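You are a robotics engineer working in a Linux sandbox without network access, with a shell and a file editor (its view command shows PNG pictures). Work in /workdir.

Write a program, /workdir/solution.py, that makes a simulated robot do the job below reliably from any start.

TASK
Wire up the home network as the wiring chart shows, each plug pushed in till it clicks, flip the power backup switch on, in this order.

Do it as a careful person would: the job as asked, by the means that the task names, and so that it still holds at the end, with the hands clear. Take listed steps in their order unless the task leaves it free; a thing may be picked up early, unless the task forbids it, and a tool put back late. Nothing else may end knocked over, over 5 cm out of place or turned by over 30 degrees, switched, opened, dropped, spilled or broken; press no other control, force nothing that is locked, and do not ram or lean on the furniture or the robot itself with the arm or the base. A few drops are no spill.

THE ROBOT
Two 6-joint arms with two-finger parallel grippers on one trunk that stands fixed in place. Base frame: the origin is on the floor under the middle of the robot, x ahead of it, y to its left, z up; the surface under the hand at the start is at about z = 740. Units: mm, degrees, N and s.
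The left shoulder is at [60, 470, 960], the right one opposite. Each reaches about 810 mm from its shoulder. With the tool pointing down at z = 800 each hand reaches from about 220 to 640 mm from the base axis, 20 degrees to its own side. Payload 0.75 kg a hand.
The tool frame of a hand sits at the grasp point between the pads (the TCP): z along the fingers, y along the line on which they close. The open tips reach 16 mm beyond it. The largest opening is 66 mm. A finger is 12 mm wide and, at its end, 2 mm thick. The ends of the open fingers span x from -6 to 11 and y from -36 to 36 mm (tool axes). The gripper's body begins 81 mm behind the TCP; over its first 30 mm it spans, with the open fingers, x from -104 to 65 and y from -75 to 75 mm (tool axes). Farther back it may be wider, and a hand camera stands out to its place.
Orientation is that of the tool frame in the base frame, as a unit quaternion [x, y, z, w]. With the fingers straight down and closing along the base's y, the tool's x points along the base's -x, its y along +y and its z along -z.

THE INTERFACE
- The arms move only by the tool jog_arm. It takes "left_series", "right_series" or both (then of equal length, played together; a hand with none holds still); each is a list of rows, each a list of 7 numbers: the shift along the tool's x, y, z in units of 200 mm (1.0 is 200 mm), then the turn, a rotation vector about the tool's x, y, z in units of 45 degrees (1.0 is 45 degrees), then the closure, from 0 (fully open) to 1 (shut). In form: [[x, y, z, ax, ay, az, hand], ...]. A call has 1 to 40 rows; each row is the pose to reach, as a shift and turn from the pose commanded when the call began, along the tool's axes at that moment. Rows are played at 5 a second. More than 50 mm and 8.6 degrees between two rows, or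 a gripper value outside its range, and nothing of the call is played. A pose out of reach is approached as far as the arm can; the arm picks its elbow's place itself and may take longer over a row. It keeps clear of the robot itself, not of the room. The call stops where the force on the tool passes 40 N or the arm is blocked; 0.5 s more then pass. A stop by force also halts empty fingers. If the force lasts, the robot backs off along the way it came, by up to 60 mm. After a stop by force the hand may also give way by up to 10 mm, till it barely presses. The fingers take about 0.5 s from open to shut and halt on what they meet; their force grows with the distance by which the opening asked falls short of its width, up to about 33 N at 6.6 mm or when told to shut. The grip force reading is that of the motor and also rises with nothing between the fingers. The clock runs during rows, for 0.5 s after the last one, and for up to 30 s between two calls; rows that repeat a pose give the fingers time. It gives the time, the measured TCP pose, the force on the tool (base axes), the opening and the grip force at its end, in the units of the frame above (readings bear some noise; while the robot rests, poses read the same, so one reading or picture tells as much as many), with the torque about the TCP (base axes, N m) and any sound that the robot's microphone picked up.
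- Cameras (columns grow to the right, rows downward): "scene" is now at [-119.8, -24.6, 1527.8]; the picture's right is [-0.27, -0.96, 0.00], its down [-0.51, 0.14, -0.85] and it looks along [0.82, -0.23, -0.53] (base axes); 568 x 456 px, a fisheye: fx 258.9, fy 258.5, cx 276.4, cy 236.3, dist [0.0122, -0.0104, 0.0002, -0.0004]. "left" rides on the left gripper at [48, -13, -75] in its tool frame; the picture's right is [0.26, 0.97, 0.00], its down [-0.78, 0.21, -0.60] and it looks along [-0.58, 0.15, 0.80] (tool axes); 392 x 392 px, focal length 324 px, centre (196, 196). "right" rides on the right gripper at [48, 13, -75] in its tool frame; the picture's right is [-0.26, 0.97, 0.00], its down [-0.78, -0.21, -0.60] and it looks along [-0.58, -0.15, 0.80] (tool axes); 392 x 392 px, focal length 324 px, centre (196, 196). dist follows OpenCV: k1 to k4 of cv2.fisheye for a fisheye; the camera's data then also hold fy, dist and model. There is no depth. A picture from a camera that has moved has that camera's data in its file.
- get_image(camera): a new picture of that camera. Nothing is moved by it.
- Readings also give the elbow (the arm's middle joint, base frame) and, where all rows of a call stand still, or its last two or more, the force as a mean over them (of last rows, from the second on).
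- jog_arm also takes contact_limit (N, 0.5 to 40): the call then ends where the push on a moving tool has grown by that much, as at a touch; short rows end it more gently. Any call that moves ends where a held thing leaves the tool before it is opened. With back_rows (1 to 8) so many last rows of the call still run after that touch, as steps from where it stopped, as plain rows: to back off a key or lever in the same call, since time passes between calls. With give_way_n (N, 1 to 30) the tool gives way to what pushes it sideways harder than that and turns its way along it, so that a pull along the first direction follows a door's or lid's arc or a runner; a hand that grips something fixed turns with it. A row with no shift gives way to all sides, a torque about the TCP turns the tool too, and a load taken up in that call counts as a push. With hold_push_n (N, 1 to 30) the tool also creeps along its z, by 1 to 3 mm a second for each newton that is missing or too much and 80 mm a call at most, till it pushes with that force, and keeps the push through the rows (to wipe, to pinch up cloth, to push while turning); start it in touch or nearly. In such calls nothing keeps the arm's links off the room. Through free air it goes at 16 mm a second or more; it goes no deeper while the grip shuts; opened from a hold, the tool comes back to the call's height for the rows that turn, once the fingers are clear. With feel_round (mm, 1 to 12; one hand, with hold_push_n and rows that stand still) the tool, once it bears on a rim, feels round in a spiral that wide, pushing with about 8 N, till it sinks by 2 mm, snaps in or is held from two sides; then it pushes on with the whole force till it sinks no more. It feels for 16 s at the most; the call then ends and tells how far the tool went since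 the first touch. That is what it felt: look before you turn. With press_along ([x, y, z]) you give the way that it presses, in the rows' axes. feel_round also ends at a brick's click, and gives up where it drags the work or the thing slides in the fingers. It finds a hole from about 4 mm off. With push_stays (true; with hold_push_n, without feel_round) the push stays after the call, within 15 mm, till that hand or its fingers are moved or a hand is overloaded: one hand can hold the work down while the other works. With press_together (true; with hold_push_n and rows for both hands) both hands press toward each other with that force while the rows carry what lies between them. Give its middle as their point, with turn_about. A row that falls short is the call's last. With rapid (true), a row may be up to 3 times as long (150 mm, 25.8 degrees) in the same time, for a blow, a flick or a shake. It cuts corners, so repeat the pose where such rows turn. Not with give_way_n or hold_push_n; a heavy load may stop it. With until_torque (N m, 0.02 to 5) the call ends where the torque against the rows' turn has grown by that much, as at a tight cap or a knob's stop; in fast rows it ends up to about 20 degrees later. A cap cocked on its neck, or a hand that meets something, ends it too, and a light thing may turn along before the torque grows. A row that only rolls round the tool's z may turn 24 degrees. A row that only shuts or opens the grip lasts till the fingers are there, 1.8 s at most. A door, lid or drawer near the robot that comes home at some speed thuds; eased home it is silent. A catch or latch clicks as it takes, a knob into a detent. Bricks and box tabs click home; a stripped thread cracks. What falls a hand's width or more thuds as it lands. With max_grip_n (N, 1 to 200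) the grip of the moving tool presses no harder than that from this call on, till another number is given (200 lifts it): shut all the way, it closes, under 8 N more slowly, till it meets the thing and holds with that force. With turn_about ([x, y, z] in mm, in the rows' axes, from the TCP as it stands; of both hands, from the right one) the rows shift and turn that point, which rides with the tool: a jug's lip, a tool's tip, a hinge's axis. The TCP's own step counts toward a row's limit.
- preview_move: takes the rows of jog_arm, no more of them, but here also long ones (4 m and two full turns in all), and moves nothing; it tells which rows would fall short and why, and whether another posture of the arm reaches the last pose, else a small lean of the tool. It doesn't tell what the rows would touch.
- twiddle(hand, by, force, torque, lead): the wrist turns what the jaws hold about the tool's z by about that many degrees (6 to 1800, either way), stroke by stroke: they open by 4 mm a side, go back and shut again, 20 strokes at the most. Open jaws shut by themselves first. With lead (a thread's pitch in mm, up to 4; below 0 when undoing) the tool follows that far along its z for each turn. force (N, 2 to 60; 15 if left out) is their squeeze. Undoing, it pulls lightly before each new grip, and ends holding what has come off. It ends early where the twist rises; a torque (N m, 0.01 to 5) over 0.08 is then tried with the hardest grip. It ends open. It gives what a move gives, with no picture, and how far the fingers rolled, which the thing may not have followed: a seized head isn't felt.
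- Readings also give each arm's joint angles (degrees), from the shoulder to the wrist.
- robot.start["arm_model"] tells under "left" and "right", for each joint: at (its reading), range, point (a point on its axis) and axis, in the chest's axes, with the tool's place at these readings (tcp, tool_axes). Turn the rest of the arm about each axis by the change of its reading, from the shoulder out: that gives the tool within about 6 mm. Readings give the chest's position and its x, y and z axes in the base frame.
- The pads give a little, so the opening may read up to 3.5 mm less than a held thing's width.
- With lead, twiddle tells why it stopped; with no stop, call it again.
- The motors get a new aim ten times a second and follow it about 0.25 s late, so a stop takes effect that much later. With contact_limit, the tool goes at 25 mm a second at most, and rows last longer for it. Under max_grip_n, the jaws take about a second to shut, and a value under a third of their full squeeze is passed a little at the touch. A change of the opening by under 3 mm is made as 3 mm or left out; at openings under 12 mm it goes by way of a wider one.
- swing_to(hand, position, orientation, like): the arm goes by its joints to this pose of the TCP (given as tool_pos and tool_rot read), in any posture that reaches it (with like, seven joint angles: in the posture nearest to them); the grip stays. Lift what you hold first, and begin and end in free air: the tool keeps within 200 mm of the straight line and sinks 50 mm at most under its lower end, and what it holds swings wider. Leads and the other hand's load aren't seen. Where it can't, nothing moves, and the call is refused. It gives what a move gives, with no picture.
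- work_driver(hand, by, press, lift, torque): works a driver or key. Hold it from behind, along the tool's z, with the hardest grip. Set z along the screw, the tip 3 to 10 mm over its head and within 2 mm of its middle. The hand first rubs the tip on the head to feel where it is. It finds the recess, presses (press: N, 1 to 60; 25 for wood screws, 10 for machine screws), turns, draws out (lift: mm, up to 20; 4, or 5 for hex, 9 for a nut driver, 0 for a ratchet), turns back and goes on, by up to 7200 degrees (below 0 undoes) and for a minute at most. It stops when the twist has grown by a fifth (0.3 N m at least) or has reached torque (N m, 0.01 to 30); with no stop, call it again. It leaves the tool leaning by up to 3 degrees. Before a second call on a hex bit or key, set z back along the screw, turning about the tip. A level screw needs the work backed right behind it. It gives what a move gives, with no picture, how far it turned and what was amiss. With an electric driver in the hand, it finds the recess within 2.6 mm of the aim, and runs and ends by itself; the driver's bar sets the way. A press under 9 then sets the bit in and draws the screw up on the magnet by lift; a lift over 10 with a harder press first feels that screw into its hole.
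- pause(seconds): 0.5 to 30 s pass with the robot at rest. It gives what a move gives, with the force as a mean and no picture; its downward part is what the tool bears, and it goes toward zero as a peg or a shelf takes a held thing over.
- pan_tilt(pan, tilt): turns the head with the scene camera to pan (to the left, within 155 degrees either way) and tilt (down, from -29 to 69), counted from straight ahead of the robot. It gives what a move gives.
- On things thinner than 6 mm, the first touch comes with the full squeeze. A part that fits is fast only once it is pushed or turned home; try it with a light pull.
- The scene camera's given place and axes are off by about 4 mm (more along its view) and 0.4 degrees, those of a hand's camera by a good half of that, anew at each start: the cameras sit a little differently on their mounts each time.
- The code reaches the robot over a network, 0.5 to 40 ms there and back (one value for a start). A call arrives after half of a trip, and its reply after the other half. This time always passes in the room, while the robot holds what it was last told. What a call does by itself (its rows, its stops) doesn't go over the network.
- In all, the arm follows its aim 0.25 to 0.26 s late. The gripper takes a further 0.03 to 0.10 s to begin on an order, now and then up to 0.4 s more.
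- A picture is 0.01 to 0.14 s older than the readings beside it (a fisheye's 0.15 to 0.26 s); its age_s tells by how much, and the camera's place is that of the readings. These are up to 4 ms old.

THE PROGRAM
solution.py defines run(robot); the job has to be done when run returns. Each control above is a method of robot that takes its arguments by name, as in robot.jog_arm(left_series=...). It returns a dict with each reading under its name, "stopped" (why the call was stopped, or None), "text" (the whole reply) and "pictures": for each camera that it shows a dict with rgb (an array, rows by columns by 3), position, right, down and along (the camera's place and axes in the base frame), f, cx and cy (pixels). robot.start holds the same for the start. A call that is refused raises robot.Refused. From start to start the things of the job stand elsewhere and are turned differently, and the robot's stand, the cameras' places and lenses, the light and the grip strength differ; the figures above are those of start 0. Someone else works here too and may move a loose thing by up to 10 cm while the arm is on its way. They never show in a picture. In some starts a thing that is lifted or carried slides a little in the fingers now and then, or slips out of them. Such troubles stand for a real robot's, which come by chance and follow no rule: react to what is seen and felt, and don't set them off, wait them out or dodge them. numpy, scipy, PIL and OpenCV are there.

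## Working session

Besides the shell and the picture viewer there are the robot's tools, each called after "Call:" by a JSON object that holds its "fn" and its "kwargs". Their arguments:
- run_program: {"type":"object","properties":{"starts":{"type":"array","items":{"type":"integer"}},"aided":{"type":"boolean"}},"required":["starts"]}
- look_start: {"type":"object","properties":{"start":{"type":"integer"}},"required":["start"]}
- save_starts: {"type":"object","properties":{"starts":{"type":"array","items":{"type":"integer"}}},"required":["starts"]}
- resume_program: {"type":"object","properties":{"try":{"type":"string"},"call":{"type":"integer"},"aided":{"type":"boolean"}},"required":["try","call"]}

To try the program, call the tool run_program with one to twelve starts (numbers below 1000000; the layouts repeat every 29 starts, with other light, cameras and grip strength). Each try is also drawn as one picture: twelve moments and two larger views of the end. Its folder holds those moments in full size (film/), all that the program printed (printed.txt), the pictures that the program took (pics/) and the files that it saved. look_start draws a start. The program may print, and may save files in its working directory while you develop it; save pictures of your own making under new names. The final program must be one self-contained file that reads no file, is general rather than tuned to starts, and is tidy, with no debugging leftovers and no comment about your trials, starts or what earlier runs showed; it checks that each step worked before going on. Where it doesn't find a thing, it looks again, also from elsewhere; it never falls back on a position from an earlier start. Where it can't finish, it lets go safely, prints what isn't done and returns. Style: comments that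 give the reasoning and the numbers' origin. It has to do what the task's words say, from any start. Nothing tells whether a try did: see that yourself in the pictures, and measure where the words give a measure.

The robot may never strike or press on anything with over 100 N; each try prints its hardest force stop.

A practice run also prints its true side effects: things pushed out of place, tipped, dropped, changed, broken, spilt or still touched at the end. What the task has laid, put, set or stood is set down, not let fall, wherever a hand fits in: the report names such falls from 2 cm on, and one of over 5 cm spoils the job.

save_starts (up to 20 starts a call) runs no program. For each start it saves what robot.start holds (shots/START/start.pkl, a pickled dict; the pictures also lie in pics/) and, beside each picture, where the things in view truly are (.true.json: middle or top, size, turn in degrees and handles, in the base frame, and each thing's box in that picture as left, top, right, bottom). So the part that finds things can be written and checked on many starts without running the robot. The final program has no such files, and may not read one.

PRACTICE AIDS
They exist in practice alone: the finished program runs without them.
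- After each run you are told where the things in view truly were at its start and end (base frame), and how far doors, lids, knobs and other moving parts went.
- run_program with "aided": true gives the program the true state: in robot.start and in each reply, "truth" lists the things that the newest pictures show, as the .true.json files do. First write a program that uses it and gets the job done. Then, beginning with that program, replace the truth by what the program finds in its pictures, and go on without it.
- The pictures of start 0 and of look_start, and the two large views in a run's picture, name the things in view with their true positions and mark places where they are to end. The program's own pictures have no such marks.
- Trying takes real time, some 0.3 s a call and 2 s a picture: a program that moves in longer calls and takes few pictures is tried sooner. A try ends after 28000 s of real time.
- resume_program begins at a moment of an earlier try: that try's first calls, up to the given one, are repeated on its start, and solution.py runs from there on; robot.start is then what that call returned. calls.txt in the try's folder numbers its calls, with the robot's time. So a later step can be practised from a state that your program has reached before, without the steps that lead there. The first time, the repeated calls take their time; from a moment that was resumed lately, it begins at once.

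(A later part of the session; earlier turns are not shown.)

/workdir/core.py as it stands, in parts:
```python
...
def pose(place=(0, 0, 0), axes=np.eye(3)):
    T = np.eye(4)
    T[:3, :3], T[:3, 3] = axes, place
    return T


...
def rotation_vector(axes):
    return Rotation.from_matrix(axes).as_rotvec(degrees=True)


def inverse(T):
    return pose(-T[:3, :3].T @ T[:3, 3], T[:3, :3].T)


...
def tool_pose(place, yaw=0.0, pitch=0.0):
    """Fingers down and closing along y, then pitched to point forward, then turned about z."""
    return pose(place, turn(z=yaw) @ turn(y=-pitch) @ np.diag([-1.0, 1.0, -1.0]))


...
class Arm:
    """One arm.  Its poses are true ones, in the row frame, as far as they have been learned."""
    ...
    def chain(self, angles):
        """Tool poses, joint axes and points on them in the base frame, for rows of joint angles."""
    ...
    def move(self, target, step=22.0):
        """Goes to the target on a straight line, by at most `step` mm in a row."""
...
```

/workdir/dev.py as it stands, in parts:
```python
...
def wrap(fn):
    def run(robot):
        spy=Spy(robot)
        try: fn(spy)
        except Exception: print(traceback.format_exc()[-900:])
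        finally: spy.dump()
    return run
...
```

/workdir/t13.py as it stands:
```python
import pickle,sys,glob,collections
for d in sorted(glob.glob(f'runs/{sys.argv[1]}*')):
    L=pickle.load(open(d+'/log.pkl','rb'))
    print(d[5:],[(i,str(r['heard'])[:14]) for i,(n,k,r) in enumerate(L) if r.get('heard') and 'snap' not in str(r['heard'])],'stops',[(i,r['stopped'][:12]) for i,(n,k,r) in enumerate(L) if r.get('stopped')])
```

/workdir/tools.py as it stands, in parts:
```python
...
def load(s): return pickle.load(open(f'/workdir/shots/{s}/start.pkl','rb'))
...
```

```bash
cd /workdir; python tr.py 022 -a | cut -c1-220 | head -220
```

```text
022_start0 [725] H 8 m 1 b 0
   [48] SWEEP 0 n=12
   [87] DRAG black SETBACK the fingers closed to 0.0 mm on the cable
   [103] DRAG black SETBACK the fingers closed to 0.0 mm on the cable
   [119] DRAG black SETBACK the fingers closed to 0.0 mm on the cable
   [135] DRAG black SETBACK the fingers closed to 0.0 mm on the cable
   [151] DRAG black SETBACK the fingers closed to 0.0 mm on the cable
   [167] DRAG black SETBACK the fingers closed to 0.0 mm on the cable
   [174] orange [-92 61] yaw 6 x0.0 left p22 256 room [14 14] cov 0 end 1 [6 0 2] H
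   [250] DRAG yellow from call 227 left off [(-251, 236, -95), (-306, 247, -95), (-307, 277, -103)] -> [(-85, 237, -12), (-113, 177, -20)]
   [253] orange [-115 101] yaw -63 x0.0 left p22 185 room [14 14] cov 0 end 2 [-63 2 1] H
   [324] DRAG purple from call 300 right off [(-215, -290, 66), (-247, -277, 66), (-249, -337, 86)] -> [(-86, -296, 1), (-71, -377, -1)]
   [326] blue [-152 -217] yaw -7 x0.0 right p26 None room [14 14] cov 0 end 1 [-7 2 -2] lay [-160 -144] -2
   [359] blue [-157 -143] yaw -1 x0.0 left p34 -22 room [14 14] cov 0 end 1 [-1 3 2] H
   [415] blue [-150 -225] yaw -73 x0.0 right p38 -131 room [14 14] cov 0 end 2 [-74 2 -2] m H
   [488] purple [-86 -297] yaw 1 x0.0 right p22 -175 room [14 14] cov 0 end 1 [0 1 -1] H
   [538] purple [-80 -358] yaw -48 x0.0 right p22 -300 room [14 14] cov 0 end 2 [-48 2 -1] H
   [608] DRAG green from call 582 right [(-238, -129, 82), (-329, -125, 82), (-336, -429, 148)] -> [(-296, -245, 68), (-221, -269, 64)]
   [610] green [-221 -267] yaw 65 x0.0 right p22 -392.5 room [14 14] cov 0 end 1 [64 1 -11] H
   [661] green [-290 -239] yaw 110 x0.0 right p22 -219 room [14 14] cov 0 end 2 [109 4 -11] H
   [725] CHECK gr0.5/0.92 pu2.6/0.93 gr1.2/0.94 pu2.2/0.89 bl2.1/0.92 bl0.7/0.98 or4.1/0.85 or0.8/0.96 8
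022_start4 [927] H 12 m 0 b 1
   [48] SWEEP 0 n=12
   [78] yellow [-69 128] yaw -16 x0.0 left p23 22 room [14 14] cov 0 end 1 [-16 1 1] H
   [136] yellow [-49 185] yaw 16 x0.0 left p23 304 room [14 14] cov 0 end 2 [16 1 -1] H
   [197] DRAG black SETBACK the fingers closed to 7.8 mm on the cable
   [213] DRAG black SETBACK the fingers closed to 14.7 mm on the cable
   [242] DRAG black from call 216 left [(-275, 291, -109), (-305, 299, -109), (-306, 389, -137)] -> [(-168, 309, -40), (-221, 256, -44)]
   [245] black [-222 255] yaw -43 x0.1 left p22 66 room [14 14] cov 0 end 1 [-43 1 6] H
   [297] black [-157 243] yaw 64 x0.0 left p22 135 room [14 8] cov 0 end 2 [64 0 5] H
   [373] DRAG orange from call 347 left [(-263, 37, -102), (-307, 46, -102), (-312, 291, -161)] -> [(-229, 160, -68), (-307, 139, -75)]
   [376] orange [-229 159] yaw -69 x0.0 left p22 256 room [14 14] cov 0 end 1 [-68 2 2] H
   [432] orange [-265 139] yaw -124 x0.0 left p22 185 room [14 14] cov 0 end 2 [-123 1 0] H
   [486] blue [-164 -222] yaw -9 x0.0 right p26 None room [14 14] cov 0 end 1 [-9 2 -2] lay [-160 -176] -14
   [519] blue [-157 -176] yaw -11 x0.0 left p37 -22 room [14 14] cov 0 end 1 [-11 0 3] b H
   [591] blue [-162 -220] yaw -77 x0.0 right p34 -131 room [14 14] cov 0 end 2 [-77 3 -3] H
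   [645] purple [-121 -331] yaw 2 x0.0 right p22 -175 room [14 14] cov 0 end 1 [2 0 -1] H
   [696] purple [-116 -372] yaw -63 x0.0 right p22 -300 room [14 14] cov 0 end 2 [-63 2 -2] H
   [753] DRAG green SETBACK the fingers closed to 0.0 mm on the cable
   [782] DRAG green from call 756 right [(-301, -101, 97), (-331, -103, 97), (-336, -286, 143)] -> [(-246, -117, 51), (-181, -163, 48)]
   [785] green [-181 -163] yaw 48 x0.0 right p22 -392.5 room [14 14] cov 0 end 1 [48 2 2] H
   [838] green [-226 -152] yaw 98 x0.0 right p22 -219 room [14 14] cov 0 end 2 [97 1 -10] H
   [908] CHECK gr0.0/0.93 pu2.3/0.90 gr1.0/0.95 pu1.3/0.86 bl1.9/0.89 bl1.0/0.94 ye-0.5/0.98 bl0.6/0.84 bl1.5/0.85 or3.9/0.87 or0.4/0.94 ye0.7/0.96 12
   [910] SWITCH False 
   [927] SWITCH True click
022_start5 [439] H 3 m 2 b 0
   [48] SWEEP 0 n=12
   [84] DRAG black SETBACK the left hand fell short of its aim
   [89] DRAG black SETBACK the left hand fell short of its aim
   [94] DRAG black SETBACK the left hand fell short of its aim
   [99] DRAG black SETBACK the left hand fell short of its aim
   [104] DRAG black SETBACK the left hand fell short of its aim
   [109] DRAG black SETBACK the left hand fell short of its aim
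   [113] orange [-99 14] yaw 16 x0.0 left p22 256 room [14 14] cov 0 end 1 [16 0 3] m H
   [190] DRAG black SETBACK the left hand fell short of its aim
   [195] DRAG black SETBACK the left hand fell short of its aim
   [200] DRAG black SETBACK the left hand fell short of its aim
   [205] DRAG black SETBACK the left hand fell short of its aim
   [210] DRAG black SETBACK the left hand fell short of its aim
   [215] DRAG black SETBACK the left hand fell short of its aim
   [220] purple [-46 -368] yaw -20 x0.0 right p26 -175 room [14 14] cov 0 end 1 [-20 -1 -4] m H
   [295] DRAG black SETBACK the left hand fell short of its aim
   [300] DRAG black SETBACK the left hand fell short of its aim
   [305] DRAG black SETBACK the left hand fell short of its aim
   [316] green [-50 -115] yaw 8 x1.0 right p22 -219 room [14 14] cov 0 end 1 [8 0 -3] H
   [373] green [-42 -179] yaw 22 x0.0 right p22 None room [2 14] cov 13 end 2 [23 1 -1] lay [-130 -400] -66
   [413] CHECK pop gr1.9/0.95 pu0.0/0.00 pu0.0/0.00 pu0.0/0.00 pu0.0/0.00 or0.6/0.97 2
   [429] DRAG purple SETBACK the right hand was stopped on its way
   [439] CHECK gr-2.0/0.94 or0.2/0.98 2
022_start7 [493] H 3 m 0 b 0
   [48] SWEEP 0 n=12
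   [87] DRAG black SETBACK the fingers closed to 0.0 mm on the cable
   [103] DRAG black SETBACK the fingers closed to 0.0 mm on the cable
   [119] DRAG black SETBACK the fingers closed to 0.0 mm on the cable
   [135] DRAG black SETBACK the fingers closed to 0.0 mm on the cable
   [151] DRAG black SETBACK the fingers closed to 0.0 mm on the cable
   [167] DRAG black SETBACK the fingers closed to 0.0 mm on the cable
   [174] orange [-136 41] yaw 4 x0.0 left p22 256 room [14 14] cov 0 end 1 [4 0 3] H
   [238] DRAG black SETBACK the fingers closed to 0.0 mm on the cable
   [254] DRAG black SETBACK the fingers closed to 0.0 mm on the cable
   [270] DRAG black SETBACK the fingers closed to 0.0 mm on the cable
   [286] DRAG black SETBACK the fingers closed to 0.0 mm on the cable
   [302] DRAG black SETBACK the fingers closed to 0.0 mm on the cable
   [318] DRAG black SETBACK the fingers closed to 0.0 mm on the cable
   [334] DRAG black SETBACK the fingers closed to 0.0 mm on the cable
   [350] DRAG black SETBACK the fingers closed to 0.0 mm on the cable
   [366] DRAG black SETBACK the fingers closed to 0.0 mm on the cable
   [373] green [-113 -148] yaw -38 x0.0 right p22 -392.5 room [14 14] cov 0 end 1 [-38 0 2] H
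   [432] green [-94 -136] yaw 54 x0.0 right p22 -219 room [14 14] cov 0 end 2 [53 2 -12] H
   [493] CHECK gr0.0/0.92 gr2.2/0.96 or3.1/0.89 3
```

```bash
cd /workdir; cat t9.py t10.py; python t10.py 022_start0 72 90 | cut -c1-200; python t10.py 022_start5 76 90 | cut -c1-200; python t13.py 022
```

```text
from t6 import *
def draw(n,scale=1.3,truth=True):
    im=cv2.resize(n['rgb'],None,fx=scale,fy=scale,interpolation=cv2.INTER_CUBIC)
    im=(255*(im/255.)**.6).astype(np.uint8)
    def hull(colour,T,c):
        for part in C.solids(colour):
            p=(C.project(n['camera'],C.apply(T,part))+.5)*scale-.5
            if np.abs(p).max()<3000: cv2.polylines(im,[np.round(cv2.convexHull(p.astype(np.float32))[:,0]*4).astype(np.int32)],True,c,1,cv2.LINE_AA,2)
    if n['held']:
        hull(n['held'][0],n['tool']@n['held'][1],(0,255,0))
        if truth:
            for t in n['truth'] or []:
                if t['name'].startswith(n['held'][0]) and t['name'].endswith('plug'): hull(n['held'][0],tpose(t,n['origin']),(255,0,0))
    cv2.putText(im,f"{n['call']} {n['tag']} {n['hand']}",(3,14),0,.5,(255,255,0),1)
    return im
if __name__=='__main__':
    N=notes(sys.argv[1]);calls=[int(a) for a in sys.argv[2:]]
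    save('a',grid([draw(min(N,key=lambda n:abs(n['call']-c))) for c in calls],3))
import pickle,sys,numpy as np
from scipy.spatial.transform import Rotation as R
np.set_printoptions(precision=1,suppress=True,linewidth=170)
L=pickle.load(open(f'runs/{sys.argv[1]}/log.pkl','rb'))
for i in range(int(sys.argv[2]),int(sys.argv[3])):
    n,k,r=L[i]
    if n!='jog_arm': print(i,n);continue
    h='left' if 'left_series' in k else 'right';rows=np.array(k[h+'_series'])
    Rm=R.from_quat(r[h+'_tool_rot']).as_matrix()
    print(i,len(rows),'cmd',Rm@rows[-1,:3]*200,'pos',np.array(r[h+'_tool_pos']),'q',np.array(r[h+'_joint angles'])[[0,1,3,4,5,6]],'F',np.array(r[h+'_force']).round(),r['stopped'] or '',r.get('heard') or '')
72 get_image
73 9 cmd [133.   -0.5 -16.1] pos [ 399.5 -269.8  940. ] q [27.1 23.7 82.8  6.8 94.  24.2] F [-7. -4. -3.]  
74 get_image
75 11 cmd [ -86.5 -163.7   22.9] pos [ 329.6 -431.9  993.8] q [  9.3 -14.2 118.1  -1.7  77.    7.4] F [6. 1. 2.]  
76 22 cmd [-70.6 139.9 -75.7] pos [227.1 355.6 870.7] q [ 49.4  -2.9 137.3 -16.8  65.7 -24.5] F [ 2. -1.  4.]  
77 get_image
78 7 cmd [ 12.1 -37.3 -30.3] pos [238.7 331.5 828.4] q [ 39.8  -2.6 144.   -3.5  40.7 -41.3] F [ 1. -2.  4.]  
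79 4 cmd [  0.1   0.3 -42.6] pos [239.2 331.2 790.7] q [ 39.4   5.7 145.3  -3.7  31.3 -41.4] F [ 0. -2.  4.]  
80 3 cmd [0. 0. 0.] pos [238.6 332.1 789.3] q [ 39.2   5.9 145.6  -3.5  30.8 -41.8] F [1. 0. 2.]  
81 4 cmd [ -0.7  -2.  -23. ] pos [238.6 329.7 767. ] q [ 39.6  11.1 146.   -4.1  24.7 -40.9] F [ 2. -1.  4.]  
82 3 cmd [-0.2  1.3 -3.8] pos [238.4 329.9 765.3] q [ 39.6  11.5 146.1  -4.2  24.2 -40.9] F [ 1. -2.  3.]  
83 3 cmd [-0.   1.1 -4.1] pos [238.1 330.1 765.1] q [ 39.6  11.5 146.1  -4.2  24.2 -40.9] F [ 1. -2.  4.]  
84 3 cmd [-0.   0.4 -6. ] pos [237.9 330.3 765. ] q [ 39.6  11.5 146.1  -4.2  24.2 -40.9] F [ 1. -0.  3.]  
85 3 cmd [-0.2  0.4 -8.1] pos [237.8 330.4 765. ] q [ 39.6  11.5 146.1  -4.2  24.2 -40.9] F [-0.  0.  3.]  
86 3 cmd [ -0.6   0.5 -10.3] pos [237.7 330.4 765. ] q [ 39.6  11.5 146.2  -4.2  24.2 -40.9] F [-0. -0.  4.]  
87 3 cmd [0. 0. 0.] pos [237.6 330.6 764.9] q [ 39.6  11.6 146.2  -4.2  24.2 -40.9] F [-0.  1.  2.]  
88 3 cmd [0. 0. 0.] pos [237.4 330.7 764.8] q [ 39.6  11.6 146.2  -4.2  24.2 -40.9] F [0. 0. 4.]  
89 7 cmd [-5.1 -2.9 57.6] pos [228.4 331.6 816. ] q [ 41.2  -1.3 146.3  -3.3  37.  -40.2] F [ 2. -1. -6.]  
76 13 cmd [-167.8 -113.5  -94.8] pos [229.1 274.8 867.4] q [ 43.5   8.2 122.7   7.7  70.5  20. ] F [-4.  4.  1.]  
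77 get_image
78 14 cmd [225.5  88.  -16.4] pos [472.9 260.8 847.9] q [23.2 43.1 67.3  8.6 89.6 25.4] F [-9.  4.  1.]  
79 3 cmd [ 1.3  3.5 14.3] pos [472.9 265.5 846.5] q [22.9 42.4 68.7  8.1 88.4 24.6] F [12. -4. -1.]  
80 get_image
81 22 cmd [ 37.3 261.   34.8] pos [215.7 316.3 876.8] q [ 55.   -0.2 131.8 -12.2  68.9 -22.3] F [ 5. -4. -2.]  
82 get_image
83 7 cmd [  7.1 -30.1 -50.5] pos [228.4 302.4 824.1] q [ 46.6   0.9 140.9  -3.1  41.8 -43.4] F [ 1. -1.  4.]  
84 4 cmd [  1.5  -0.3 -40. ] pos [228.7 302.8 816.1] q [ 46.4   2.3 141.5  -3.1  39.6 -43.5] F [ 2. -1.  3.]  
85 4 cmd [ 2.7 -5.2 41.6] pos [226.9 304.4 847.8] q [ 46.5  -4.1 140.2  -2.7  47.  -43.8] F [-0. -0. -5.]  
86 7 cmd [-13.5  13.6  23.4] pos [214.9 322.5 871.6] q [ 55.4  -0.1 133.5 -13.7  67.6 -28.6] F [-2.  5.  0.]  
87 get_image
88 8 cmd [ 23.  -36.1 -33.5] pos [233.1 293.  828.3] q [ 47.2   0.9 139.5  -2.9  41.9 -32.2] F [ 0. -1.  4.]  
89 5 cmd [ -0.9   3.5 -44.2] pos [232.4 295.2 811.4] q [ 46.9   3.9 140.7  -3.   37.8 -32.3] F [ 0. -2.  3.]  
022_start0 [] stops []
022_start4 [(923, 'click')] stops [(197, 'stopped in r'), (213, 'stopped in r'), (229, 'stopped in r')]
022_start5 [(382, 'pop'), (393, 'pop')] stops [(429, 'stopped in r'), (433, 'stopped in r')]
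022_start7 [] stops []
```

```bash
cd /workdir; cat build.sh dev.py; grep -l preview_move *.py src*/*.py; python - <<'E'
import pickle,glob
s=pickle.load(open('shots/0/start.pkl','rb'))
m=s['arm_model']['left']
for k,v in m.items(): print(k,v)
print(s['arm_model'].keys())
E
```

```text
#!/bin/bash
cd /workdir; cat src/p*.py > core.py
if [ -n "$1" ]; then cat core.py dev.py $1 > solution.py; else cp core.py solution.py; fi

import pickle, time, traceback
np.set_printoptions(precision=2,suppress=True,linewidth=170)
class Spy:
    def __init__(s,robot): s._r=robot; s.start=robot.start; s.Refused=robot.Refused; s.log=[('start',{},robot.start)]; s.notes=[]
    def __getattr__(s,n):
        f=getattr(s._r,n)
        def g(**k):
            r=f(**k); s.log.append((n,k,r)); return r
        return g
    def dump(s): pickle.dump(s.log,open('log.pkl','wb')); pickle.dump(s.notes,open('notes.pkl','wb'))
def wrap(fn):
    def run(robot):
        spy=Spy(robot)
        try: fn(spy)
        except Exception: print(traceback.format_exc()[-900:])
        finally: spy.dump()
    return run
import os
START=int(os.getcwd().split('start')[-1]) if 'start' in os.getcwd() else 0
YOFFS={2:-100,3:-50,11:100,12:50,14:-100,17:-50,19:100}
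ORIGIN=np.array([548,85+YOFFS.get(START%29,0),740.])
at [39.26, 2.38, 0.0, 82.29, -0.03, 95.98, 39.14]
range [[-175.0, 175.0], [-104.0, 70.0], [0.0, 0.0], [2.0, 178.0], [-175.0, 175.0], [-105.0, 126.0], [-175.0, 175.0]]
point [[60.0, 470.0, -48.1], [60.0, 470.0, 0.0], [60.0, 470.0, 0.0], [115.7, 424.5, 297.3], [269.9, 298.5, 315.8], [347.0, 235.5, 325.1], [346.1, 236.2, 220.4]]
axis [[0.0, 0.0, -1.0], [0.6328, 0.7743, 0.0], [0.0, 0.0, 0.0], [0.6328, 0.7743, 0.0], [-0.771, 0.6301, -0.0929], [0.6328, 0.7744, 0.0005], [0.0084, -0.0076, 0.9999]]
slides [False, False, False, False, False, False, False]
tcp [345.4, 237.0, 125.4]
tool_axes [[-1.0, 0.0012, 0.0076], [0.0013, 1.0, 0.0075], [-0.0076, 0.0076, -0.9999]]
dict_keys(['left', 'right'])
```

```bash
cd /workdir; cat > e8.py <<'E'
def rows_to(arm,targets):
    T0=arm.chain(arm.angles+arm.lag)[0][0]
    return [[*(inverse(T0)@T)[:3,3]/200,*rotation_vector((inverse(T0)@T)[:3,:3])/45,0] for T in targets]
def run(robot):
    arm=Arm(robot,'left',pose())
    arm.move(tool_pose((300,330,900),-40))
    for P in ([tool_pose((238,330,830),-95),tool_pose((238,330,790),-95),tool_pose((238,330,756),-95)],[tool_pose((228,302,830),-90),tool_pose((228,302,756),-90)],[tool_pose((330,302,830),-90),tool_pose((330,302,756),-90)],[tool_pose((900,302,830),-90)]):
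        r=robot.preview_move(left_series=rows_to(arm,P))
        print({k:v for k,v in r.items() if k!='pictures'})
run=wrap(run)
E
./build.sh e8.py
```

```text
(no output)
```

Call:
{"fn": "run_program", "kwargs": {"starts": [0], "aided": true}}

```text
start 0: the program ran to its end; ended at 3 s after 5 calls; force stops 0; side effects: none; picture: runs/023_start0/film.png
truly, at the start (base frame, mm): yellow network lead middle [392.0, 312.0, 743.0]; yellow network plug middle [526.0, 315.0, 746.0], turned -99.0 degrees; yellow network plug middle [515.0, 254.0, 746.0], turned -102.0 degrees; orange power lead middle [365.0, 107.0, 743.0]; orange power plug middle [456.0, 146.0, 746.0], turned -84.0 degrees; orange power plug middle [462.0, 85.0, 746.0], turned -84.0 degrees; black power lead middle [297.0, 338.0, 745.0]; black power plug middle [392.0, 361.0, 746.0], turned -91.0 degrees; black power plug middle [387.0, 338.0, 750.0], turned -71.0 degrees; blue network lead middle [290.0, -149.0, 743.0]; blue network plug middle [398.0, -131.0, 746.0], turned -97.0 degrees; blue network plug middle [391.0, -192.0, 746.0], turned -97.0 degrees; purple usb lead middle [396.0, -240.0, 743.0]; purple usb plug middle [505.0, -246.0, 745.0], turned -111.0 degrees; green audio lead middle [390.0, -56.0, 743.0]; green audio plug middle [507.0, -28.0, 745.0], turned -91.0 degrees
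truly, at the end (base frame, mm): yellow network lead middle [392.0, 312.0, 743.0]; yellow network plug middle [526.0, 315.0, 746.0], turned -99.0 degrees; yellow network plug middle [515.0, 254.0, 746.0], turned -102.0 degrees; orange power lead middle [365.0, 107.0, 743.0]; orange power plug middle [456.0, 146.0, 746.0], turned -84.0 degrees; orange power plug middle [462.0, 85.0, 746.0], turned -84.0 degrees; black power lead middle [297.0, 338.0, 745.0]; black power plug middle [392.0, 361.0, 746.0], turned -91.0 degrees; black power plug middle [387.0, 338.0, 750.0], turned -71.0 degrees; blue network lead middle [290.0, -149.0, 743.0]; blue network plug middle [398.0, -131.0, 746.0], turned -97.0 degrees; blue network plug middle [391.0, -192.0, 746.0], turned -97.0 degrees; purple usb lead middle [396.0, -240.0, 743.0]; purple usb plug middle [505.0, -246.0, 745.0], turned -111.0 degrees; green audio lead middle [390.0, -56.0, 743.0]; green audio plug middle [507.0, -28.0, 745.0], turned -91.0 degrees
[492.0, 259.0, 746.0], [503.0, 319.0, 746.0], [308.0, 348.0, 742.0]], 'top_z': 747.0}, {'name': 'yellow network plug', 'centre': [526.0, 315.0, 746.0], 'size': [14.0, 13.0, 51.0], 'yaw': -99.0, 'tilt': 90, 'foot_top_z': [740.0, 753.0]}, {'name': 'yellow network plug', 'centre': [515.0, 254.0, 746.0], 'size': [14.0, 13.0, 51.0], 'yaw': -102.0, 'tilt': 90, 'foot_top_z': [740.0, 753.0]}, {'name': 'orange power lead', 'centre': [365.0, 107.0, 743.0], 'corners': [[311.0, 123.0, 742.0], [314.0, 84.0, 742.0], [440.0, 83.0, 746.0], [434.0, 144.0, 746.0]], 'top_z': 746.0}, {'name': 'orange power plug', 'centre': [456.0, 146.0, 746.0], 'size': [12.0, 12.0, 48.0], 'yaw': -84.0, 'tilt': 90, 'foot_top_z': [740.0, 752.0]}, {'name': 'orange power plug', 'centre': [462.0, 85.0, 746.0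], 'size': [12.0, 12.0, 48.0], 'yaw': -84.0, 'tilt': 90, 'foot_top_z': [740.0, 752.0]}, {'name': 'black power lead', 'centre': [297.0, 338.0, 745.0], 'corners': [[238.0, 348.0, 742.0], [243.0, 312.0, 744.0], [366.0, 331.0, 749.0], [370.0, 361.0, 746.0]], 'top_z': 750.0}, {'name': 'black power plug', 'centre': [392.0, 361.0, 746.0], 'size': [12.0, 12.0, 48.0], 'yaw': -91.0, 'tilt': 90, 'foot_top_z': [740.0, 752.0]}, {'name': 'black power plug', 'centre': [387.0, 338.0, 750.0], 'size': [12.0, 12.0, 48.0], 'yaw': -71.0, 'tilt': 90, 'foot_top_z': [744.0, 756.0]}, {'name': 'blue network lead', 'centre': [290.0, -149.0, 743.0], 'corners': [[226.0, -167.0, 742.0], [368.0, -190.0, 746.0], [375.0, -128.0, 746.0], [232.0, -125.0, 742.0]], 'top_z': 747.0}, {'name': 'blue network plug', 'centre': [398.0, -131.0, 746.0], 'size': [14.0, 13.0, 51.0], 'yaw': -97.0, 'tilt': 90, 'foot_top_z': [740.0, 753.0]}, {'name': 'blue network plug', 'centre': [391.0, -192.0, 746.0], 'size': [14.0, 13.0, 51.0], 'yaw': -97.0, 'tilt': 90, 'foot_top_z': [740.0, 753.0]}, {'name': 'purple usb lead', 'centre': [396.0, -240.0, 743.0], 'corners': [[329.0, -238.0, 742.0], [463.0, -296.0, 745.0], [485.0, -238.0, 745.0], [343.0, -199.0, 742.0]], 'top_z': 745.0}, {'name': 'purple usb plug', 'centre': [505.0, -246.0, 745.0], 'size': [16.0, 10.0, 47.0], 'yaw': -111.0, 'tilt': 90, 'foot_top_z': [740.0, 750.0]}, {'name': 'green audio lead', 'centre': [390.0, -56.0, 743.0], 'corners': [[315.0, -75.0, 742.0], [482.0, -89.0, 745.0], [483.0, -27.0, 745.0], [321.0, -31.0, 742.0]], 'top_z': 745.0}, {'name': 'green audio plug', 'centre': [507.0, -28.0, 745.0], 'size': [10.0, 10.0, 52.0], 'yaw': -91.0, 'tilt': 90, 'foot_top_z': [740.0, 750.0]}]}
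```

```bash
cd /workdir; python - <<'E'
import pickle
L=pickle.load(open('runs/023_start0/log.pkl','rb'))
for n,k,r in L[1:]:
    if n=='preview_move':
        print([kk for kk in r]); print(r['text'][:900]);print('--')
E
```

```text
['stopped', 'text', 'left hand would fall short', 'truth', 'pictures']
left hand would fall short: row 3 (row 3: the arm would meet the robot's body; short by 6.0 mm and 0.0 degrees; no clear posture reaches the last pose from here; it does with the tool turned by [1.0, 15.0, 0.0] degrees about the base axes)
--
['stopped', 'text', 'left hand would fall short', 'truth', 'pictures']
left hand would fall short: row 2 (row 2: the arm would meet the robot's body; short by 51.0 mm and 0.0 degrees; no clear posture reaches the last pose from here; it does with the tool turned by [0.0, 15.0, 0.0] degrees about the base axes)
--
['stopped', 'text', 'every row is in reach', 'truth', 'pictures']
every row is in reach
--
['stopped', 'text', 'left hand would fall short', 'truth', 'pictures']
left hand would fall short: row 1 (row 1: the arm is stretched; short by 268.0 mm and 22.0 degrees; no clear posture reaches the last pose from here)
--
```

```bash
cd /workdir; python t10.py 022_start4 186 232 | cut -c1-200; python t10.py 022_start4 745 770 | cut -c1-200
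```

```text
186 3 cmd [0. 0. 0.] pos [276.2 401.6 867.4] q [ 34.9  -8.  142.6 -25.2  52.7 -57.6] F [ 0. -0. -2.]  
187 get_image
188 11 cmd [ -6.9 -47.3 -18.6] pos [274.4 375.7 826.2] q [   7.1    1.8  142.8   28.5   44.7 -124.1] F [-6. -0.  1.]  
189 4 cmd [  4.1   1.2 -39.8] pos [282.7 376.8 788.9] q [   6.6   10.1  143.3   34.9   35.8 -132.6] F [ 2. -1.  4.]  
190 3 cmd [0. 0. 0.] pos [281.9 377.4 787.6] q [   6.5   10.3  143.4   34.9   35.7 -132.7] F [-1. -0.  3.]  
191 3 cmd [ -3.1  -2.3 -19.2] pos [280.2 374.8 769.7] q [   7.1   14.6  143.5   38.7   32.5 -136.4] F [1. 0. 2.]  
192 3 cmd [-0.7  1.2 -4.4] pos [279.7 374.8 764.9] q [   7.1   15.6  143.5   39.7   31.7 -137.9] F [ 1. -1.  3.]  
193 3 cmd [-0.2  1.2 -1.6] pos [279.  374.9 763.1] q [   7.1   16.   143.6   40.2   31.3 -138.6] F [ 4. -0.  4.]  
194 3 cmd [ 0.3  0.6 -1.9] pos [279.2 376.3 761.1] q [   6.8   16.2  144.1   41.5   30.4 -140. ] F [ 3. -1.  3.]  
195 3 cmd [ 0.2 -0.1 -2.1] pos [277.8 376.8 759. ] q [   6.8   16.7  144.1   41.6   30.3 -140.4] F [-3. -1.  4.]  
196 3 cmd [ 0.9 -0.4 -2.2] pos [278.1 376.8 758.9] q [   6.7   16.8  144.1   41.7   30.3 -140.4] F [-4.  2. 16.]  
197 3 cmd [0. 0. 0.] pos [276.3 377.5 759.2] q [   6.5   16.8  144.2   41.4   30.7 -140.1] F [-3.  2.  3.] stopped in row 1 (left hand): the force on the tool passed its limit at 40 N (the readings ar
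198 3 cmd [0. 0. 0.] pos [272.  379.1 758.9] q [   6.3   16.8  144.4   40.4   31.3 -139.4] F [-10.  11.  17.]  
199 7 cmd [-9.4 -0.5 52.8] pos [268.9 377.7 808.6] q [   6.7    4.2  145.3   31.8   39.5 -128.6] F [ 6. -1. -5.]  
200 4 cmd [ 3.1 -0.3 42. ] pos [265.3 377.1 848. ] q [   6.8   -4.5  144.    27.    48.5 -121.5] F [-1.  0. -5.]  
201 11 cmd [-0.6 12.9 23. ] pos [271.2 403.1 863.4] q [ 35.2  -7.  142.7 -24.6  53.3 -57.6] F [-4.  4.  1.]  
202 3 cmd [0. 0. 0.] pos [271.1 403.  863.3] q [ 35.2  -7.  142.7 -24.7  53.3 -57.6] F [ 0. -1.  0.]  
203 get_image
204 12 cmd [  0.5 -45.3  -7.9] pos [276.9 370.  832.1] q [   7.7   -0.5  144.1   31.    42.7 -119.4] F [ 0. -1.  3.]  
205 5 cmd [ -0.3   4.5 -44.5] pos [275.9 374.7 787.7] q [   6.8    9.1  145.7   38.4   33.7 -129.9] F [ 2. -0.  3.]  
206 3 cmd [0. 0. 0.] pos [275.2 374.9 787.4] q [   6.8    9.2  145.8   38.5   33.7 -130. ] F [ 3. -0.  3.]  
207 3 cmd [ -0.4  -1.9 -19.1] pos [274.9 373.1 768.2] q [   7.6   13.8  145.9   43.    29.7 -134.5] F [1. 2. 3.]  
208 3 cmd [ 0.4  0.5 -2.9] pos [275.7 373.  764.2] q [   7.6   14.7  145.9   44.5   28.8 -136.6] F [2. 1. 3.]  
209 3 cmd [-0.4  0.6 -0.9] pos [276.1 373.7 763.4] q [   7.2   15.   146.    45.5   28.8 -138.3] F [ 2. -1.  3.]  
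210 3 cmd [-0.4 -0.  -2.3] pos [274.6 373.1 761.6] q [   7.2   15.5  146.    45.9   28.8 -138.3] F [1. 1. 3.]  
211 3 cmd [ 0.4  0.3 -2.6] pos [273.9 373.3 759. ] q [   7.2   16.1  146.    46.6   28.5 -139.2] F [ 1. -0.  6.]  
212 3 cmd [ 0.7  0.2 -2.2] pos [274.6 373.6 759. ] q [   7.1   16.1  146.1   47.2   28.2 -139.6] F [-3.  7. 29.]  
213 3 cmd [0. 0. 0.] pos [269.2 374.6 758.8] q [   6.9   16.   146.5   46.4   28.8 -139.2] F [-10.  10.  24.] stopped in row 1 (left hand): the force on the tool passed its limit at 49 N (the readings
214 3 cmd [0. 0. 0.] pos [264.8 375.9 759.4] q [   6.7   15.9  146.8   45.1   29.4 -138. ] F [-8.  7. 18.]  
215 7 cmd [-9.7 -0.5 52.6] pos [262.5 373.5 808.8] q [   7.3    2.7  147.9   35.2   37.3 -125.3] F [ 6. -1. -4.]  
216 4 cmd [ 3.3 -0.6 41.8] pos [259.1 373.8 847.5] q [   7.5   -6.1  146.2   28.5   46.6 -116.4] F [ 0. -1. -6.]  
217 11 cmd [-0.2 12.1 23.5] pos [265.1 399.7 863.2] q [ 35.8  -6.6 142.2 -22.7  54.8 -52.6] F [-4.  4. -0.]  
218 3 cmd [0. 0. 0.] pos [265.3 399.8 863.3] q [ 35.8  -6.6 142.2 -22.8  54.8 -52.6] F [ 0. -1.  0.]  
219 get_image
220 12 cmd [  0.1 -41.1 -11. ] pos [272.7 372.5 829.9] q [   7.6    0.3  143.7   29.4   44.1 -123.6] F [-5. -0.  1.]  
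221 4 cmd [ -1.5   4.3 -43.6] pos [277.  375.9 790.1] q [   6.7    9.3  144.4   35.7   35.9 -132.5] F [ 2. -1.  3.]  
222 3 cmd [0. 0. 0.] pos [276.4 376.2 789.2] q [   6.6    9.5  144.5   35.9   35.7 -132.9] F [3. 1. 3.]  
223 3 cmd [ -3.7  -1.  -20.9] pos [274.6 374.8 769.2] q [   7.4   13.9  145.    39.9   31.4 -137.5] F [4. 1. 2.]  
224 3 cmd [-1.5  1.1 -3.9] pos [272.2 374.7 764.5] q [   7.4   15.   145.1   40.9   30.8 -138.8] F [ 3. -0.  3.]  
225 3 cmd [ 0.9  1.2 -1.2] pos [273.  376.6 763.7] q [   6.9   15.2  145.2   41.3   30.6 -139.3] F [ 2. -2.  3.]  
226 3 cmd [ 0.1 -0.3 -2.6] pos [272.3 376.5 760.6] q [   6.9   16.   145.2   42.3   30.  -140.2] F [ 2. -0.  3.]  
227 3 cmd [ 0.4 -0.3 -1.6] pos [271.3 376.5 759.1] q [   6.9   16.3  145.3   42.4   30.  -140.7] F [-1. -2.  5.]  
228 3 cmd [ 0.9 -0.3 -2.3] pos [271.6 376.6 759. ] q [   6.8   16.4  145.3   42.8   29.9 -141.2] F [-4.  6. 22.]  
229 3 cmd [0. 0. 0.] pos [270.8 376.6 759. ] q [   6.6   16.4  145.4   42.9   30.1 -141.3] F [-2.  1.  8.] stopped in row 1 (left hand): the force on the tool passed its limit at 40 N (the readings ar
230 4 cmd [ 6.1 -2.  21.2] pos [272.1 377.8 775.7] q [   6.8   12.2  145.3   38.    32.9 -135.8] F [-0. -0. -6.]  
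231 5 cmd [-31.5   6.8  -1.2] pos [246.7 381.2 776.6] q [   6.7    9.2  150.9   41.1   30.5 -139.4] F [ 7. -1. -5.]  
745 5 cmd [ -6.1  -5.8 -62.3] pos [249.  -21.3 784.5] q [ 66.7  40.1  83.6   1.3  56.7 -33.9] F [2. 2. 3.]  
746 3 cmd [0. 0. 0.] pos [248.2 -21.6 783.3] q [ 66.7  40.2  83.7   1.4  56.7 -33.9] F [-0. -0.  2.]  
747 3 cmd [  4.5  -3.  -19.8] pos [249.6 -24.  762.5] q [ 66.7  42.5  84.    0.8  54.4 -33.8] F [-1. -0.  2.]  
748 3 cmd [ 0.2  0.7 -2.1] pos [250.3 -22.6 761.5] q [ 66.7  42.6  84.1   0.8  53.7 -33.5] F [-0.  1.  2.]  
749 3 cmd [-0.5 -0.7 -3.1] pos [250.  -22.9 759.3] q [ 66.7  42.7  84.3   0.8  53.3 -33.5] F [1. 3. 2.]  
750 3 cmd [-0.  -0.2 -3.1] pos [249.9 -23.2 759. ] q [ 66.7  42.8  84.3   0.8  53.3 -33.5] F [0. 1. 2.]  
751 3 cmd [ 0.1 -0.1 -4.9] pos [250.1 -23.4 759.1] q [ 66.7  42.8  84.3   0.8  53.3 -33.5] F [1. 1. 2.]  
752 3 cmd [-0.  -0.1 -7.2] pos [250.1 -23.6 758.9] q [ 66.7  42.8  84.4   0.8  53.3 -33.5] F [0. 1. 3.]  
753 3 cmd [0. 0. 0.] pos [250.4 -24.  758.4] q [ 66.6  42.8  84.4   0.9  53.3 -33.7] F [-1. -2.  2.]  
754 3 cmd [0. 0. 0.] pos [250.2 -24.1 758.1] q [ 66.6  42.8  84.4   0.9  53.3 -33.7] F [-1. -1.  2.]  
755 7 cmd [-8.9  6.3 66.9] pos [238.8 -25.8 805.5] q [ 67.7  37.2  84.6   0.9  59.8 -32.6] F [-1. -2. -4.]  
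756 3 cmd [-0.9  0.7 41.4] pos [236.  -25.6 848.2] q [ 68.1  32.9  83.1   0.7  65.3 -32.3] F [ 0. -1. -3.]  
757 7 cmd [ -3.6 -21.4  10.3] pos [235.3 -45.4 867.1] q [ 71.1  39.7  69.3  -8.2  89.5 -27.7] F [-3. -9. -0.]  
758 3 cmd [0. 0. 0.] pos [235.4 -44.9 867. ] q [ 71.2  39.8  69.2  -8.2  89.4 -27.6] F [-2. -5. -0.]  
759 get_image
760 7 cmd [ 16.4  33.5 -15.8] pos [249.3 -21.  825.2] q [ 66.6  36.2  82.    1.4  62.4 -31.4] F [ 4.  9. -1.]  
761 4 cmd [ -2.8  -5.9 -59.2] pos [249.3 -19.3 785.6] q [ 66.9  40.5  82.6   0.9  57.7 -31. ] F [2. 2. 3.]  
762 3 cmd [0. 0. 0.] pos [249.1 -19.3 784.2] q [ 66.9  40.7  82.6   0.9  57.4 -30.9] F [1. 0. 1.]  
763 3 cmd [  2.1  -2.4 -20.8] pos [250.8 -21.5 765.1] q [ 66.7  42.6  83.3   0.9  54.9 -31.3] F [1. 3. 2.]  
764 3 cmd [-0.7  0.3 -4.7] pos [250.6 -21.8 760.1] q [ 66.6  43.2  83.3   0.9  54.4 -31.3] F [1. 2. 2.]  
765 3 cmd [-0.5  0.5 -1.7] pos [249.7 -22.1 757. ] q [ 66.6  43.5  83.3   1.1  54.1 -31.2] F [-0. -0.  3.]  
766 3 cmd [ 0.2  0.4 -0.7] pos [249.6 -21.6 756.7] q [ 66.6  43.5  83.4   1.3  53.9 -31.3] F [1. 2. 2.]  
767 3 cmd [ 0.3  0.1 -2.6] pos [249.6 -21.9 756.5] q [ 66.6  43.5  83.4   1.3  53.9 -31.3] F [0. 2. 3.]  
768 3 cmd [ 0.3  0.2 -4.6] pos [249.8 -22.  756.5] q [ 66.6  43.5  83.4   1.4  53.9 -31.3] F [-0.  2.  2.]  
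769 3 cmd [0. 0. 0.] pos [249.6 -22.2 756.4] q [ 66.6  43.6  83.4   1.4  54.  -31.4] F [-2. -4.  2.]  
```

```bash
cd /workdir; python - <<'E'
import pickle
L=pickle.load(open('runs/022_start4/log.pkl','rb'))
for i in (747,749,750,752,768,196):
    n,k,r=L[i]
    print(i,[kk for kk in r if 'right_' not in kk and 'left_' not in kk]); print(r['text'][-420:].replace('\n',' | '));print('--')
L=pickle.load(open('runs/022_start0/log.pkl','rb'))
for i in (82,84,86):
    n,k,r=L[i]
    print(i,[kk for kk in r if 'right_' not in kk and 'left_' not in kk]); print(r['text'][:320].replace('\n',' | '));print('--')
E
```

```text
747 ['stopped', 'text', 'time', "right joints allow a turn about the tool's z of", 'chest position', 'chest axes', 'head pan, tilt', 'stops so far', 'truth', 'pictures']
6, -0.2, 1.6] | right_torque: [-0.15, 0.1, -0.03] | right_grip_width: 18.4 | right_grip_force: 0.0 | right_joint angles: [66.7, 42.5, 0.0, 84.0, 0.8, 54.4, -33.8] | right_elbow: [158.0, -243.1, 1141.1] | right joints allow a turn about the tool's z of: [200.0, -140.0] | chest position: [0.2, -0.1, 959.8] | chest axes: [[1.0, 0.0, 0.0], [0.0, 1.0, 0.0], [0.0, 0.0, 1.0]] | head pan, tilt: [0.0, 48.0] | stops so far: 3, the hardest at 49 N
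--
749 ['stopped', 'text', 'time', "right joints allow a turn about the tool's z of", 'chest position', 'chest axes', 'head pan, tilt', 'stops so far', 'truth', 'pictures']
0.9, 2.8, 2.2] | right_torque: [-0.18, 0.1, 0.01] | right_grip_width: 18.4 | right_grip_force: 0.1 | right_joint angles: [66.7, 42.7, 0.0, 84.3, 0.8, 53.3, -33.5] | right_elbow: [158.0, -243.1, 1140.1] | right joints allow a turn about the tool's z of: [210.0, -140.0] | chest position: [0.2, -0.1, 959.8] | chest axes: [[1.0, 0.0, 0.0], [0.0, 1.0, 0.0], [0.0, 0.0, 1.0]] | head pan, tilt: [0.0, 48.0] | stops so far: 3, the hardest at 49 N
--
750 ['stopped', 'text', 'time', "right joints allow a turn about the tool's z of", 'chest position', 'chest axes', 'head pan, tilt', 'stops so far', 'truth', 'pictures']
4, 1.3, 2.2] | right_torque: [-0.18, 0.07, -0.01] | right_grip_width: 18.4 | right_grip_force: 0.0 | right_joint angles: [66.7, 42.8, 0.0, 84.3, 0.8, 53.3, -33.5] | right_elbow: [158.0, -243.1, 1140.1] | right joints allow a turn about the tool's z of: [210.0, -140.0] | chest position: [0.2, -0.1, 959.8] | chest axes: [[1.0, 0.0, 0.0], [0.0, 1.0, 0.0], [0.0, 0.0, 1.0]] | head pan, tilt: [0.0, 48.0] | stops so far: 3, the hardest at 49 N
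--
752 ['stopped', 'text', 'time', 'right hand out of reach, approached as far as the arm can', "right joints allow a turn about the tool's z of", 'chest position', 'chest axes', 'head pan, tilt', 'stops so far', 'truth', 'pictures']
3.3, -33.5] | right_elbow: [158.0, -243.1, 1140.1] | right hand out of reach, approached as far as the arm can: row 1 (row 1: the arm would meet the robot's body; short by 4.0 mm and 0.0 degrees) | right joints allow a turn about the tool's z of: [210.0, -140.0] | chest position: [0.2, -0.1, 959.8] | chest axes: [[1.0, 0.0, 0.0], [0.0, 1.0, 0.0], [0.0, 0.0, 1.0]] | head pan, tilt: [0.0, 48.0] | stops so far: 3, the hardest at 49 N
--
768 ['stopped', 'text', 'time', 'right hand out of reach, approached as far as the arm can', "right joints allow a turn about the tool's z of", 'chest position', 'chest axes', 'head pan, tilt', 'stops so far', 'truth', 'pictures']
, 53.9, -31.3] | right_elbow: [159.0, -241.0, 1135.8] | right hand out of reach, approached as far as the arm can: row 2 (row 2: the arm would meet the robot's body; short by 6.0 mm and 0.0 degrees) | right joints allow a turn about the tool's z of: [200.0, 0.0] | chest position: [0.2, -0.1, 959.8] | chest axes: [[1.0, 0.0, 0.0], [0.0, 1.0, 0.0], [0.0, 0.0, 1.0]] | head pan, tilt: [0.0, 48.0] | stops so far: 3, the hardest at 49 N
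--
196 ['stopped', 'text', 'time', "left joints allow a turn about the tool's z of", 'chest position', 'chest axes', 'head pan, tilt', 'truth', 'pictures']
19, 0.01] | right_force: [-0.6, -0.6, 0.2] | right_torque: [0.0, 0.05, -0.01] | right_grip_width: 65.9 | right_grip_force: 0.1 | right_joint angles: [10.0, -16.0, 0.0, 119.2, 2.1, 75.3, 8.9] | right_elbow: [35.1, -474.1, 1265.1] | left joints allow a turn about the tool's z of: [30.0, -310.0] | chest position: [0.1, -0.2, 959.8] | chest axes: [[1.0, 0.0, 0.0001], [0.0, 1.0, 0.0001], [-0.0001, -0.0001, 1.0]] | head pan, tilt: [0.0, 48.0]
--
82 ['stopped', 'text', 'time', "left joints allow a turn about the tool's z of", 'chest position', 'chest axes', 'head pan, tilt', 'truth', 'pictures']
time: 131.5 | left_tool_pos: [238.4, 329.9, 765.3] | left_tool_rot: [0.671, 0.741, 0.014, -0.016] | left_force: [0.7, -1.5, 3.0] | left_torque: [0.1, 0.19, 0.04] | left_grip_width: 18.2 | left_grip_force: 0.0 | left_joint angles: [39.6, 11.5, 0.0, 146.1, -4.2, 24.2, -40.9] | left_elbow: [151.1, 394.9, 1242.0] | right_tool_pos: [328.5, -
--
84 ['stopped', 'text', 'time', 'left hand out of reach, approached as far as the arm can', "left joints allow a turn about the tool's z of", 'chest position', 'chest axes', 'head pan, tilt', 'truth', 'pictures']
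time: 133.4 | left_tool_pos: [237.9, 330.3, 765.0] | left_tool_rot: [0.671, 0.741, 0.014, -0.016] | left_force: [0.6, -0.4, 3.0] | left_torque: [0.13, 0.15, 0.06] | left_grip_width: 18.2 | left_grip_force: 0.0 | left_joint angles: [39.6, 11.5, 0.0, 146.1, -4.2, 24.2, -40.9] | left_elbow: [151.1, 394.9, 1242.0] | left hand out of reach, 
--
86 ['stopped', 'text', 'time', 'left hand out of reach, approached as far as the arm can', "left joints allow a turn about the tool's z of", 'chest position', 'chest axes', 'head pan, tilt', 'truth', 'pictures']
time: 134.8 | left_tool_pos: [237.7, 330.4, 765.0] | left_tool_rot: [0.671, 0.741, 0.014, -0.017] | left_force: [-0.2, -0.2, 3.5] | left_torque: [0.01, 0.02, 0.0] | left_grip_width: 18.2 | left_grip_force: 0.0 | left_joint angles: [39.6, 11.5, 0.0, 146.2, -4.2, 24.2, -40.9] | left_elbow: [150.9, 394.1, 1242.1] | left hand out of reach, 
--
```

```bash
cd /workdir; cat > e8.py <<'E'
import re
def rows_to(arm,targets):
    T0=arm.chain(arm.angles+arm.lag)[0][0]
    return [[*(inverse(T0)@T)[:3,3]/200,*rotation_vector((inverse(T0)@T)[:3,:3])/45,0] for T in targets]
def run(robot):
    arm=Arm(robot,'left',pose())
    arm.move(tool_pose((380,250,900),-40))
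    out=open('keep.txt','w')
    for yaw,pitch in ((0,0),(0,22),(0,-20),(-45,0),(-90,0),(-90,22),(-135,0),(45,0)):
      print('yaw',yaw,'pitch',pitch,file=out)
      for y in (-100,0,100,200,300,400):
        line=[]
        for x in (190,210,230,250,270,300):
            P=[tool_pose((x+60,y,900),yaw,pitch),tool_pose((x,y,900),yaw,pitch),tool_pose((x,y,745),yaw,pitch)]
            r=robot._r.preview_move(left_series=rows_to(arm,P))
            t=r.get('left hand would fall short','')
            m=re.findall(r"row (\d): the arm (would meet the robot's body|[^;]*); short by ([\d.]+)",t)
            line.append(' '.join(f"{a}{'B' if 'body' in b else b[:12]}{float(c):.0f}" for a,b,c in m) or (t[:30] if t else '.'))
        print(y,line,file=out,flush=True)
run=wrap(run)
E
./build.sh e8.py
```

```text
(no output)
```

Call:
{"fn": "run_program", "kwargs": {"starts": [0], "aided": true}}

```text
start 0: the program ran to its end; ended at 6 s after 289 calls; force stops 0; side effects: none; picture: runs/024_start0/film.png
truly, at the start (base frame, mm): yellow network lead middle [392.0, 312.0, 743.0]; yellow network plug middle [526.0, 315.0, 746.0], turned -99.0 degrees; yellow network plug middle [515.0, 254.0, 746.0], turned -102.0 degrees; orange power lead middle [365.0, 107.0, 743.0]; orange power plug middle [456.0, 146.0, 746.0], turned -84.0 degrees; orange power plug middle [462.0, 85.0, 746.0], turned -84.0 degrees; black power lead middle [297.0, 338.0, 745.0]; black power plug middle [392.0, 361.0, 746.0], turned -91.0 degrees; black power plug middle [387.0, 338.0, 750.0], turned -71.0 degrees; blue network lead middle [290.0, -149.0, 743.0]; blue network plug middle [398.0, -131.0, 746.0], turned -97.0 degrees; blue network plug middle [391.0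, -192.0, 746.0], turned -97.0 degrees; purple usb lead middle [396.0, -240.0, 743.0]; purple usb plug middle [505.0, -246.0, 745.0], turned -111.0 degrees; green audio lead middle [390.0, -56.0, 743.0]; green audio plug middle [507.0, -28.0, 745.0], turned -91.0 degrees
truly, at the end (base frame, mm): yellow network lead middle [392.0, 312.0, 743.0]; yellow network plug middle [526.0, 315.0, 746.0], turned -99.0 degrees; yellow network plug middle [515.0, 254.0, 746.0], turned -102.0 degrees; orange power lead middle [365.0, 107.0, 743.0]; orange power plug middle [456.0, 146.0, 746.0], turned -84.0 degrees; orange power plug middle [462.0, 85.0, 746.0], turned -84.0 degrees; black power lead middle [297.0, 338.0, 745.0]; black power plug middle [392.0, 361.0, 746.0], turned -91.0 degrees; black power plug middle [387.0, 338.0, 750.0], turned -71.0 degrees; blue network lead middle [290.0, -149.0, 743.0]; blue network plug middle [398.0, -131.0, 746.0], turned -97.0 degrees; blue network plug middle [391.0, -192.0, 746.0], turned -97.0 degrees; purple usb lead middle [396.0, -240.0, 743.0]; purple usb plug middle [505.0, -246.0, 745.0], turned -111.0 degrees; green audio lead middle [390.0, -56.0, 743.0]; green audio plug middle [507.0, -28.0, 745.0], turned -91.0 degrees
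```

```bash
cd /workdir; cat runs/024_start0/keep.txt
```

```text
yaw 0 pitch 0
-100 ['1would meet t145', '1would meet t146', '1would meet t136', '1would meet t122', '1would meet t105', '1would meet t99']
0 ['1would meet t34', '1would meet t43', '1would meet t40', '1would meet t39', '1would meet t23', '2would meet t60']
100 ['3B72', '3B16', '3B15', '.', '.', '.']
200 ['3B70', '3B16', '3B15', '.', '.', '.']
300 ['3B69', '3B17', '3B15', '.', '.', '.']
400 ['3B82', '3B18', '3B16', '.', '.', '.']
yaw 0 pitch 22
-100 ['1would meet t118', '1would meet t125', '1would meet t126', '1would meet t130', '1would meet t128', '1would meet t127']
0 ['3B82', '3B56', '3B40', '1would meet t18', '1would meet t24', '1would meet t29']
100 ['3B82', '3B57', '3B41', '3B41', '.', '.']
200 ['3B82', '3B57', '3B42', '3B42', '.', '.']
300 ['3B82', '3B58', '3B44', '3B42', '.', '.']
400 ['3B124', '3B96', '3B53', '3B44', '.', '.']
yaw 0 pitch -20
-100 ['1would meet t117', '1would meet t108', '1would meet t105', '1is stretched79', '1is stretched89', '1is stretched105']
0 ['1would meet t29', '2would meet t61', '2would meet t42', '2would meet t21', '.', 'row 1 (row 1: joint 2 at its e']
100 ['3B95', '.', '.', '.', '.', '.']
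200 ['.', '.', '.', '.', '.', '.']
300 ['.', '.', '.', '.', '.', '.']
400 ['.', '.', '.', '.', '.', '.']
yaw -45 pitch 0
-100 ['1would meet t147', '1would meet t147', '1would meet t136', '1would meet t123', '1would meet t105', '1would meet t99']
0 ['1would meet t35', '1would meet t44', '1would meet t42', '1would meet t39', '1would meet t23', '2would meet t61']
100 ['3B101', '3B91', '3B47', '.', '.', '.']
200 ['3B103', '3B92', '3B47', '.', '.', '.']
300 ['3B104', '3B91', '3B47', '.', '.', '.']
400 ['3B105', '3B91', '3B47', '.', '.', '.']
yaw -90 pitch 0
-100 ['1would meet t147', '1would meet t147', '1would meet t137', '1would meet t123', '1would meet t107', '1would meet t99']
0 ['1would meet t35', '1would meet t44', '1would meet t42', '1would meet t41', '1would meet t23', '2would meet t61']
100 ['3B103', '3B100', '3B55', '3B11', '.', '.']
200 ['3B103', '3B102', '3B55', '3B10', '.', '.']
300 ['3B104', '3B101', '3B53', '3B7', '.', '.']
400 ['3B144', '3B109', '3B56', '.', '.', '.']
yaw -90 pitch 22
-100 ['1would meet t69', '1would meet t89', '1would meet t83', '1would meet t75', '1would meet t46', '1would meet t24']
0 ['3B103', '3B103', '3B63', '3B18', '.', '.']
100 ['3B104', '3B103', '3B63', '3B17', '.', '.']
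200 ['3B105', '3B103', '3B63', '3B15', '.', '.']
300 ['3B107', '3B103', '3B63', '.', '.', '.']
400 ['3B149', '3B122', '3B82', '.', '.', '.']
yaw -135 pitch 0
-100 ['1would meet t144', '1would meet t145', '1would meet t137', '1would meet t123', '1would meet t106', '1would meet t98']
0 ['1would meet t33', '1would meet t43', '1would meet t39', '1would meet t40', '1would meet t22', '2would meet t52']
100 ['3B100', '3B83', '3B51', '.', '.', '.']
200 ['3B100', '3B83', '3B51', '.', '.', '.']
300 ['3B101', '3B83', '3B51', '.', '.', '.']
400 ['3B139', '3B107', '3B53', '.', '.', '.']
yaw 45 pitch 0
-100 ['1would meet t145', '1would meet t145', '1would meet t136', '1would meet t122', '1would meet t104', '1would meet t96']
0 ['1would meet t30', '1would meet t40', '1would meet t37', '1would meet t38', '1would meet t22', '2would meet t51']
100 ['3B100', '3B87', '3B45', '.', '.', '.']
200 ['3B101', '3B87', '3B45', '.', '.', '.']
300 ['3B102', '3B86', '3B45', '.', '.', '.']
400 ['3B144', '3B102', '3B45', '.', '.', '.']
```

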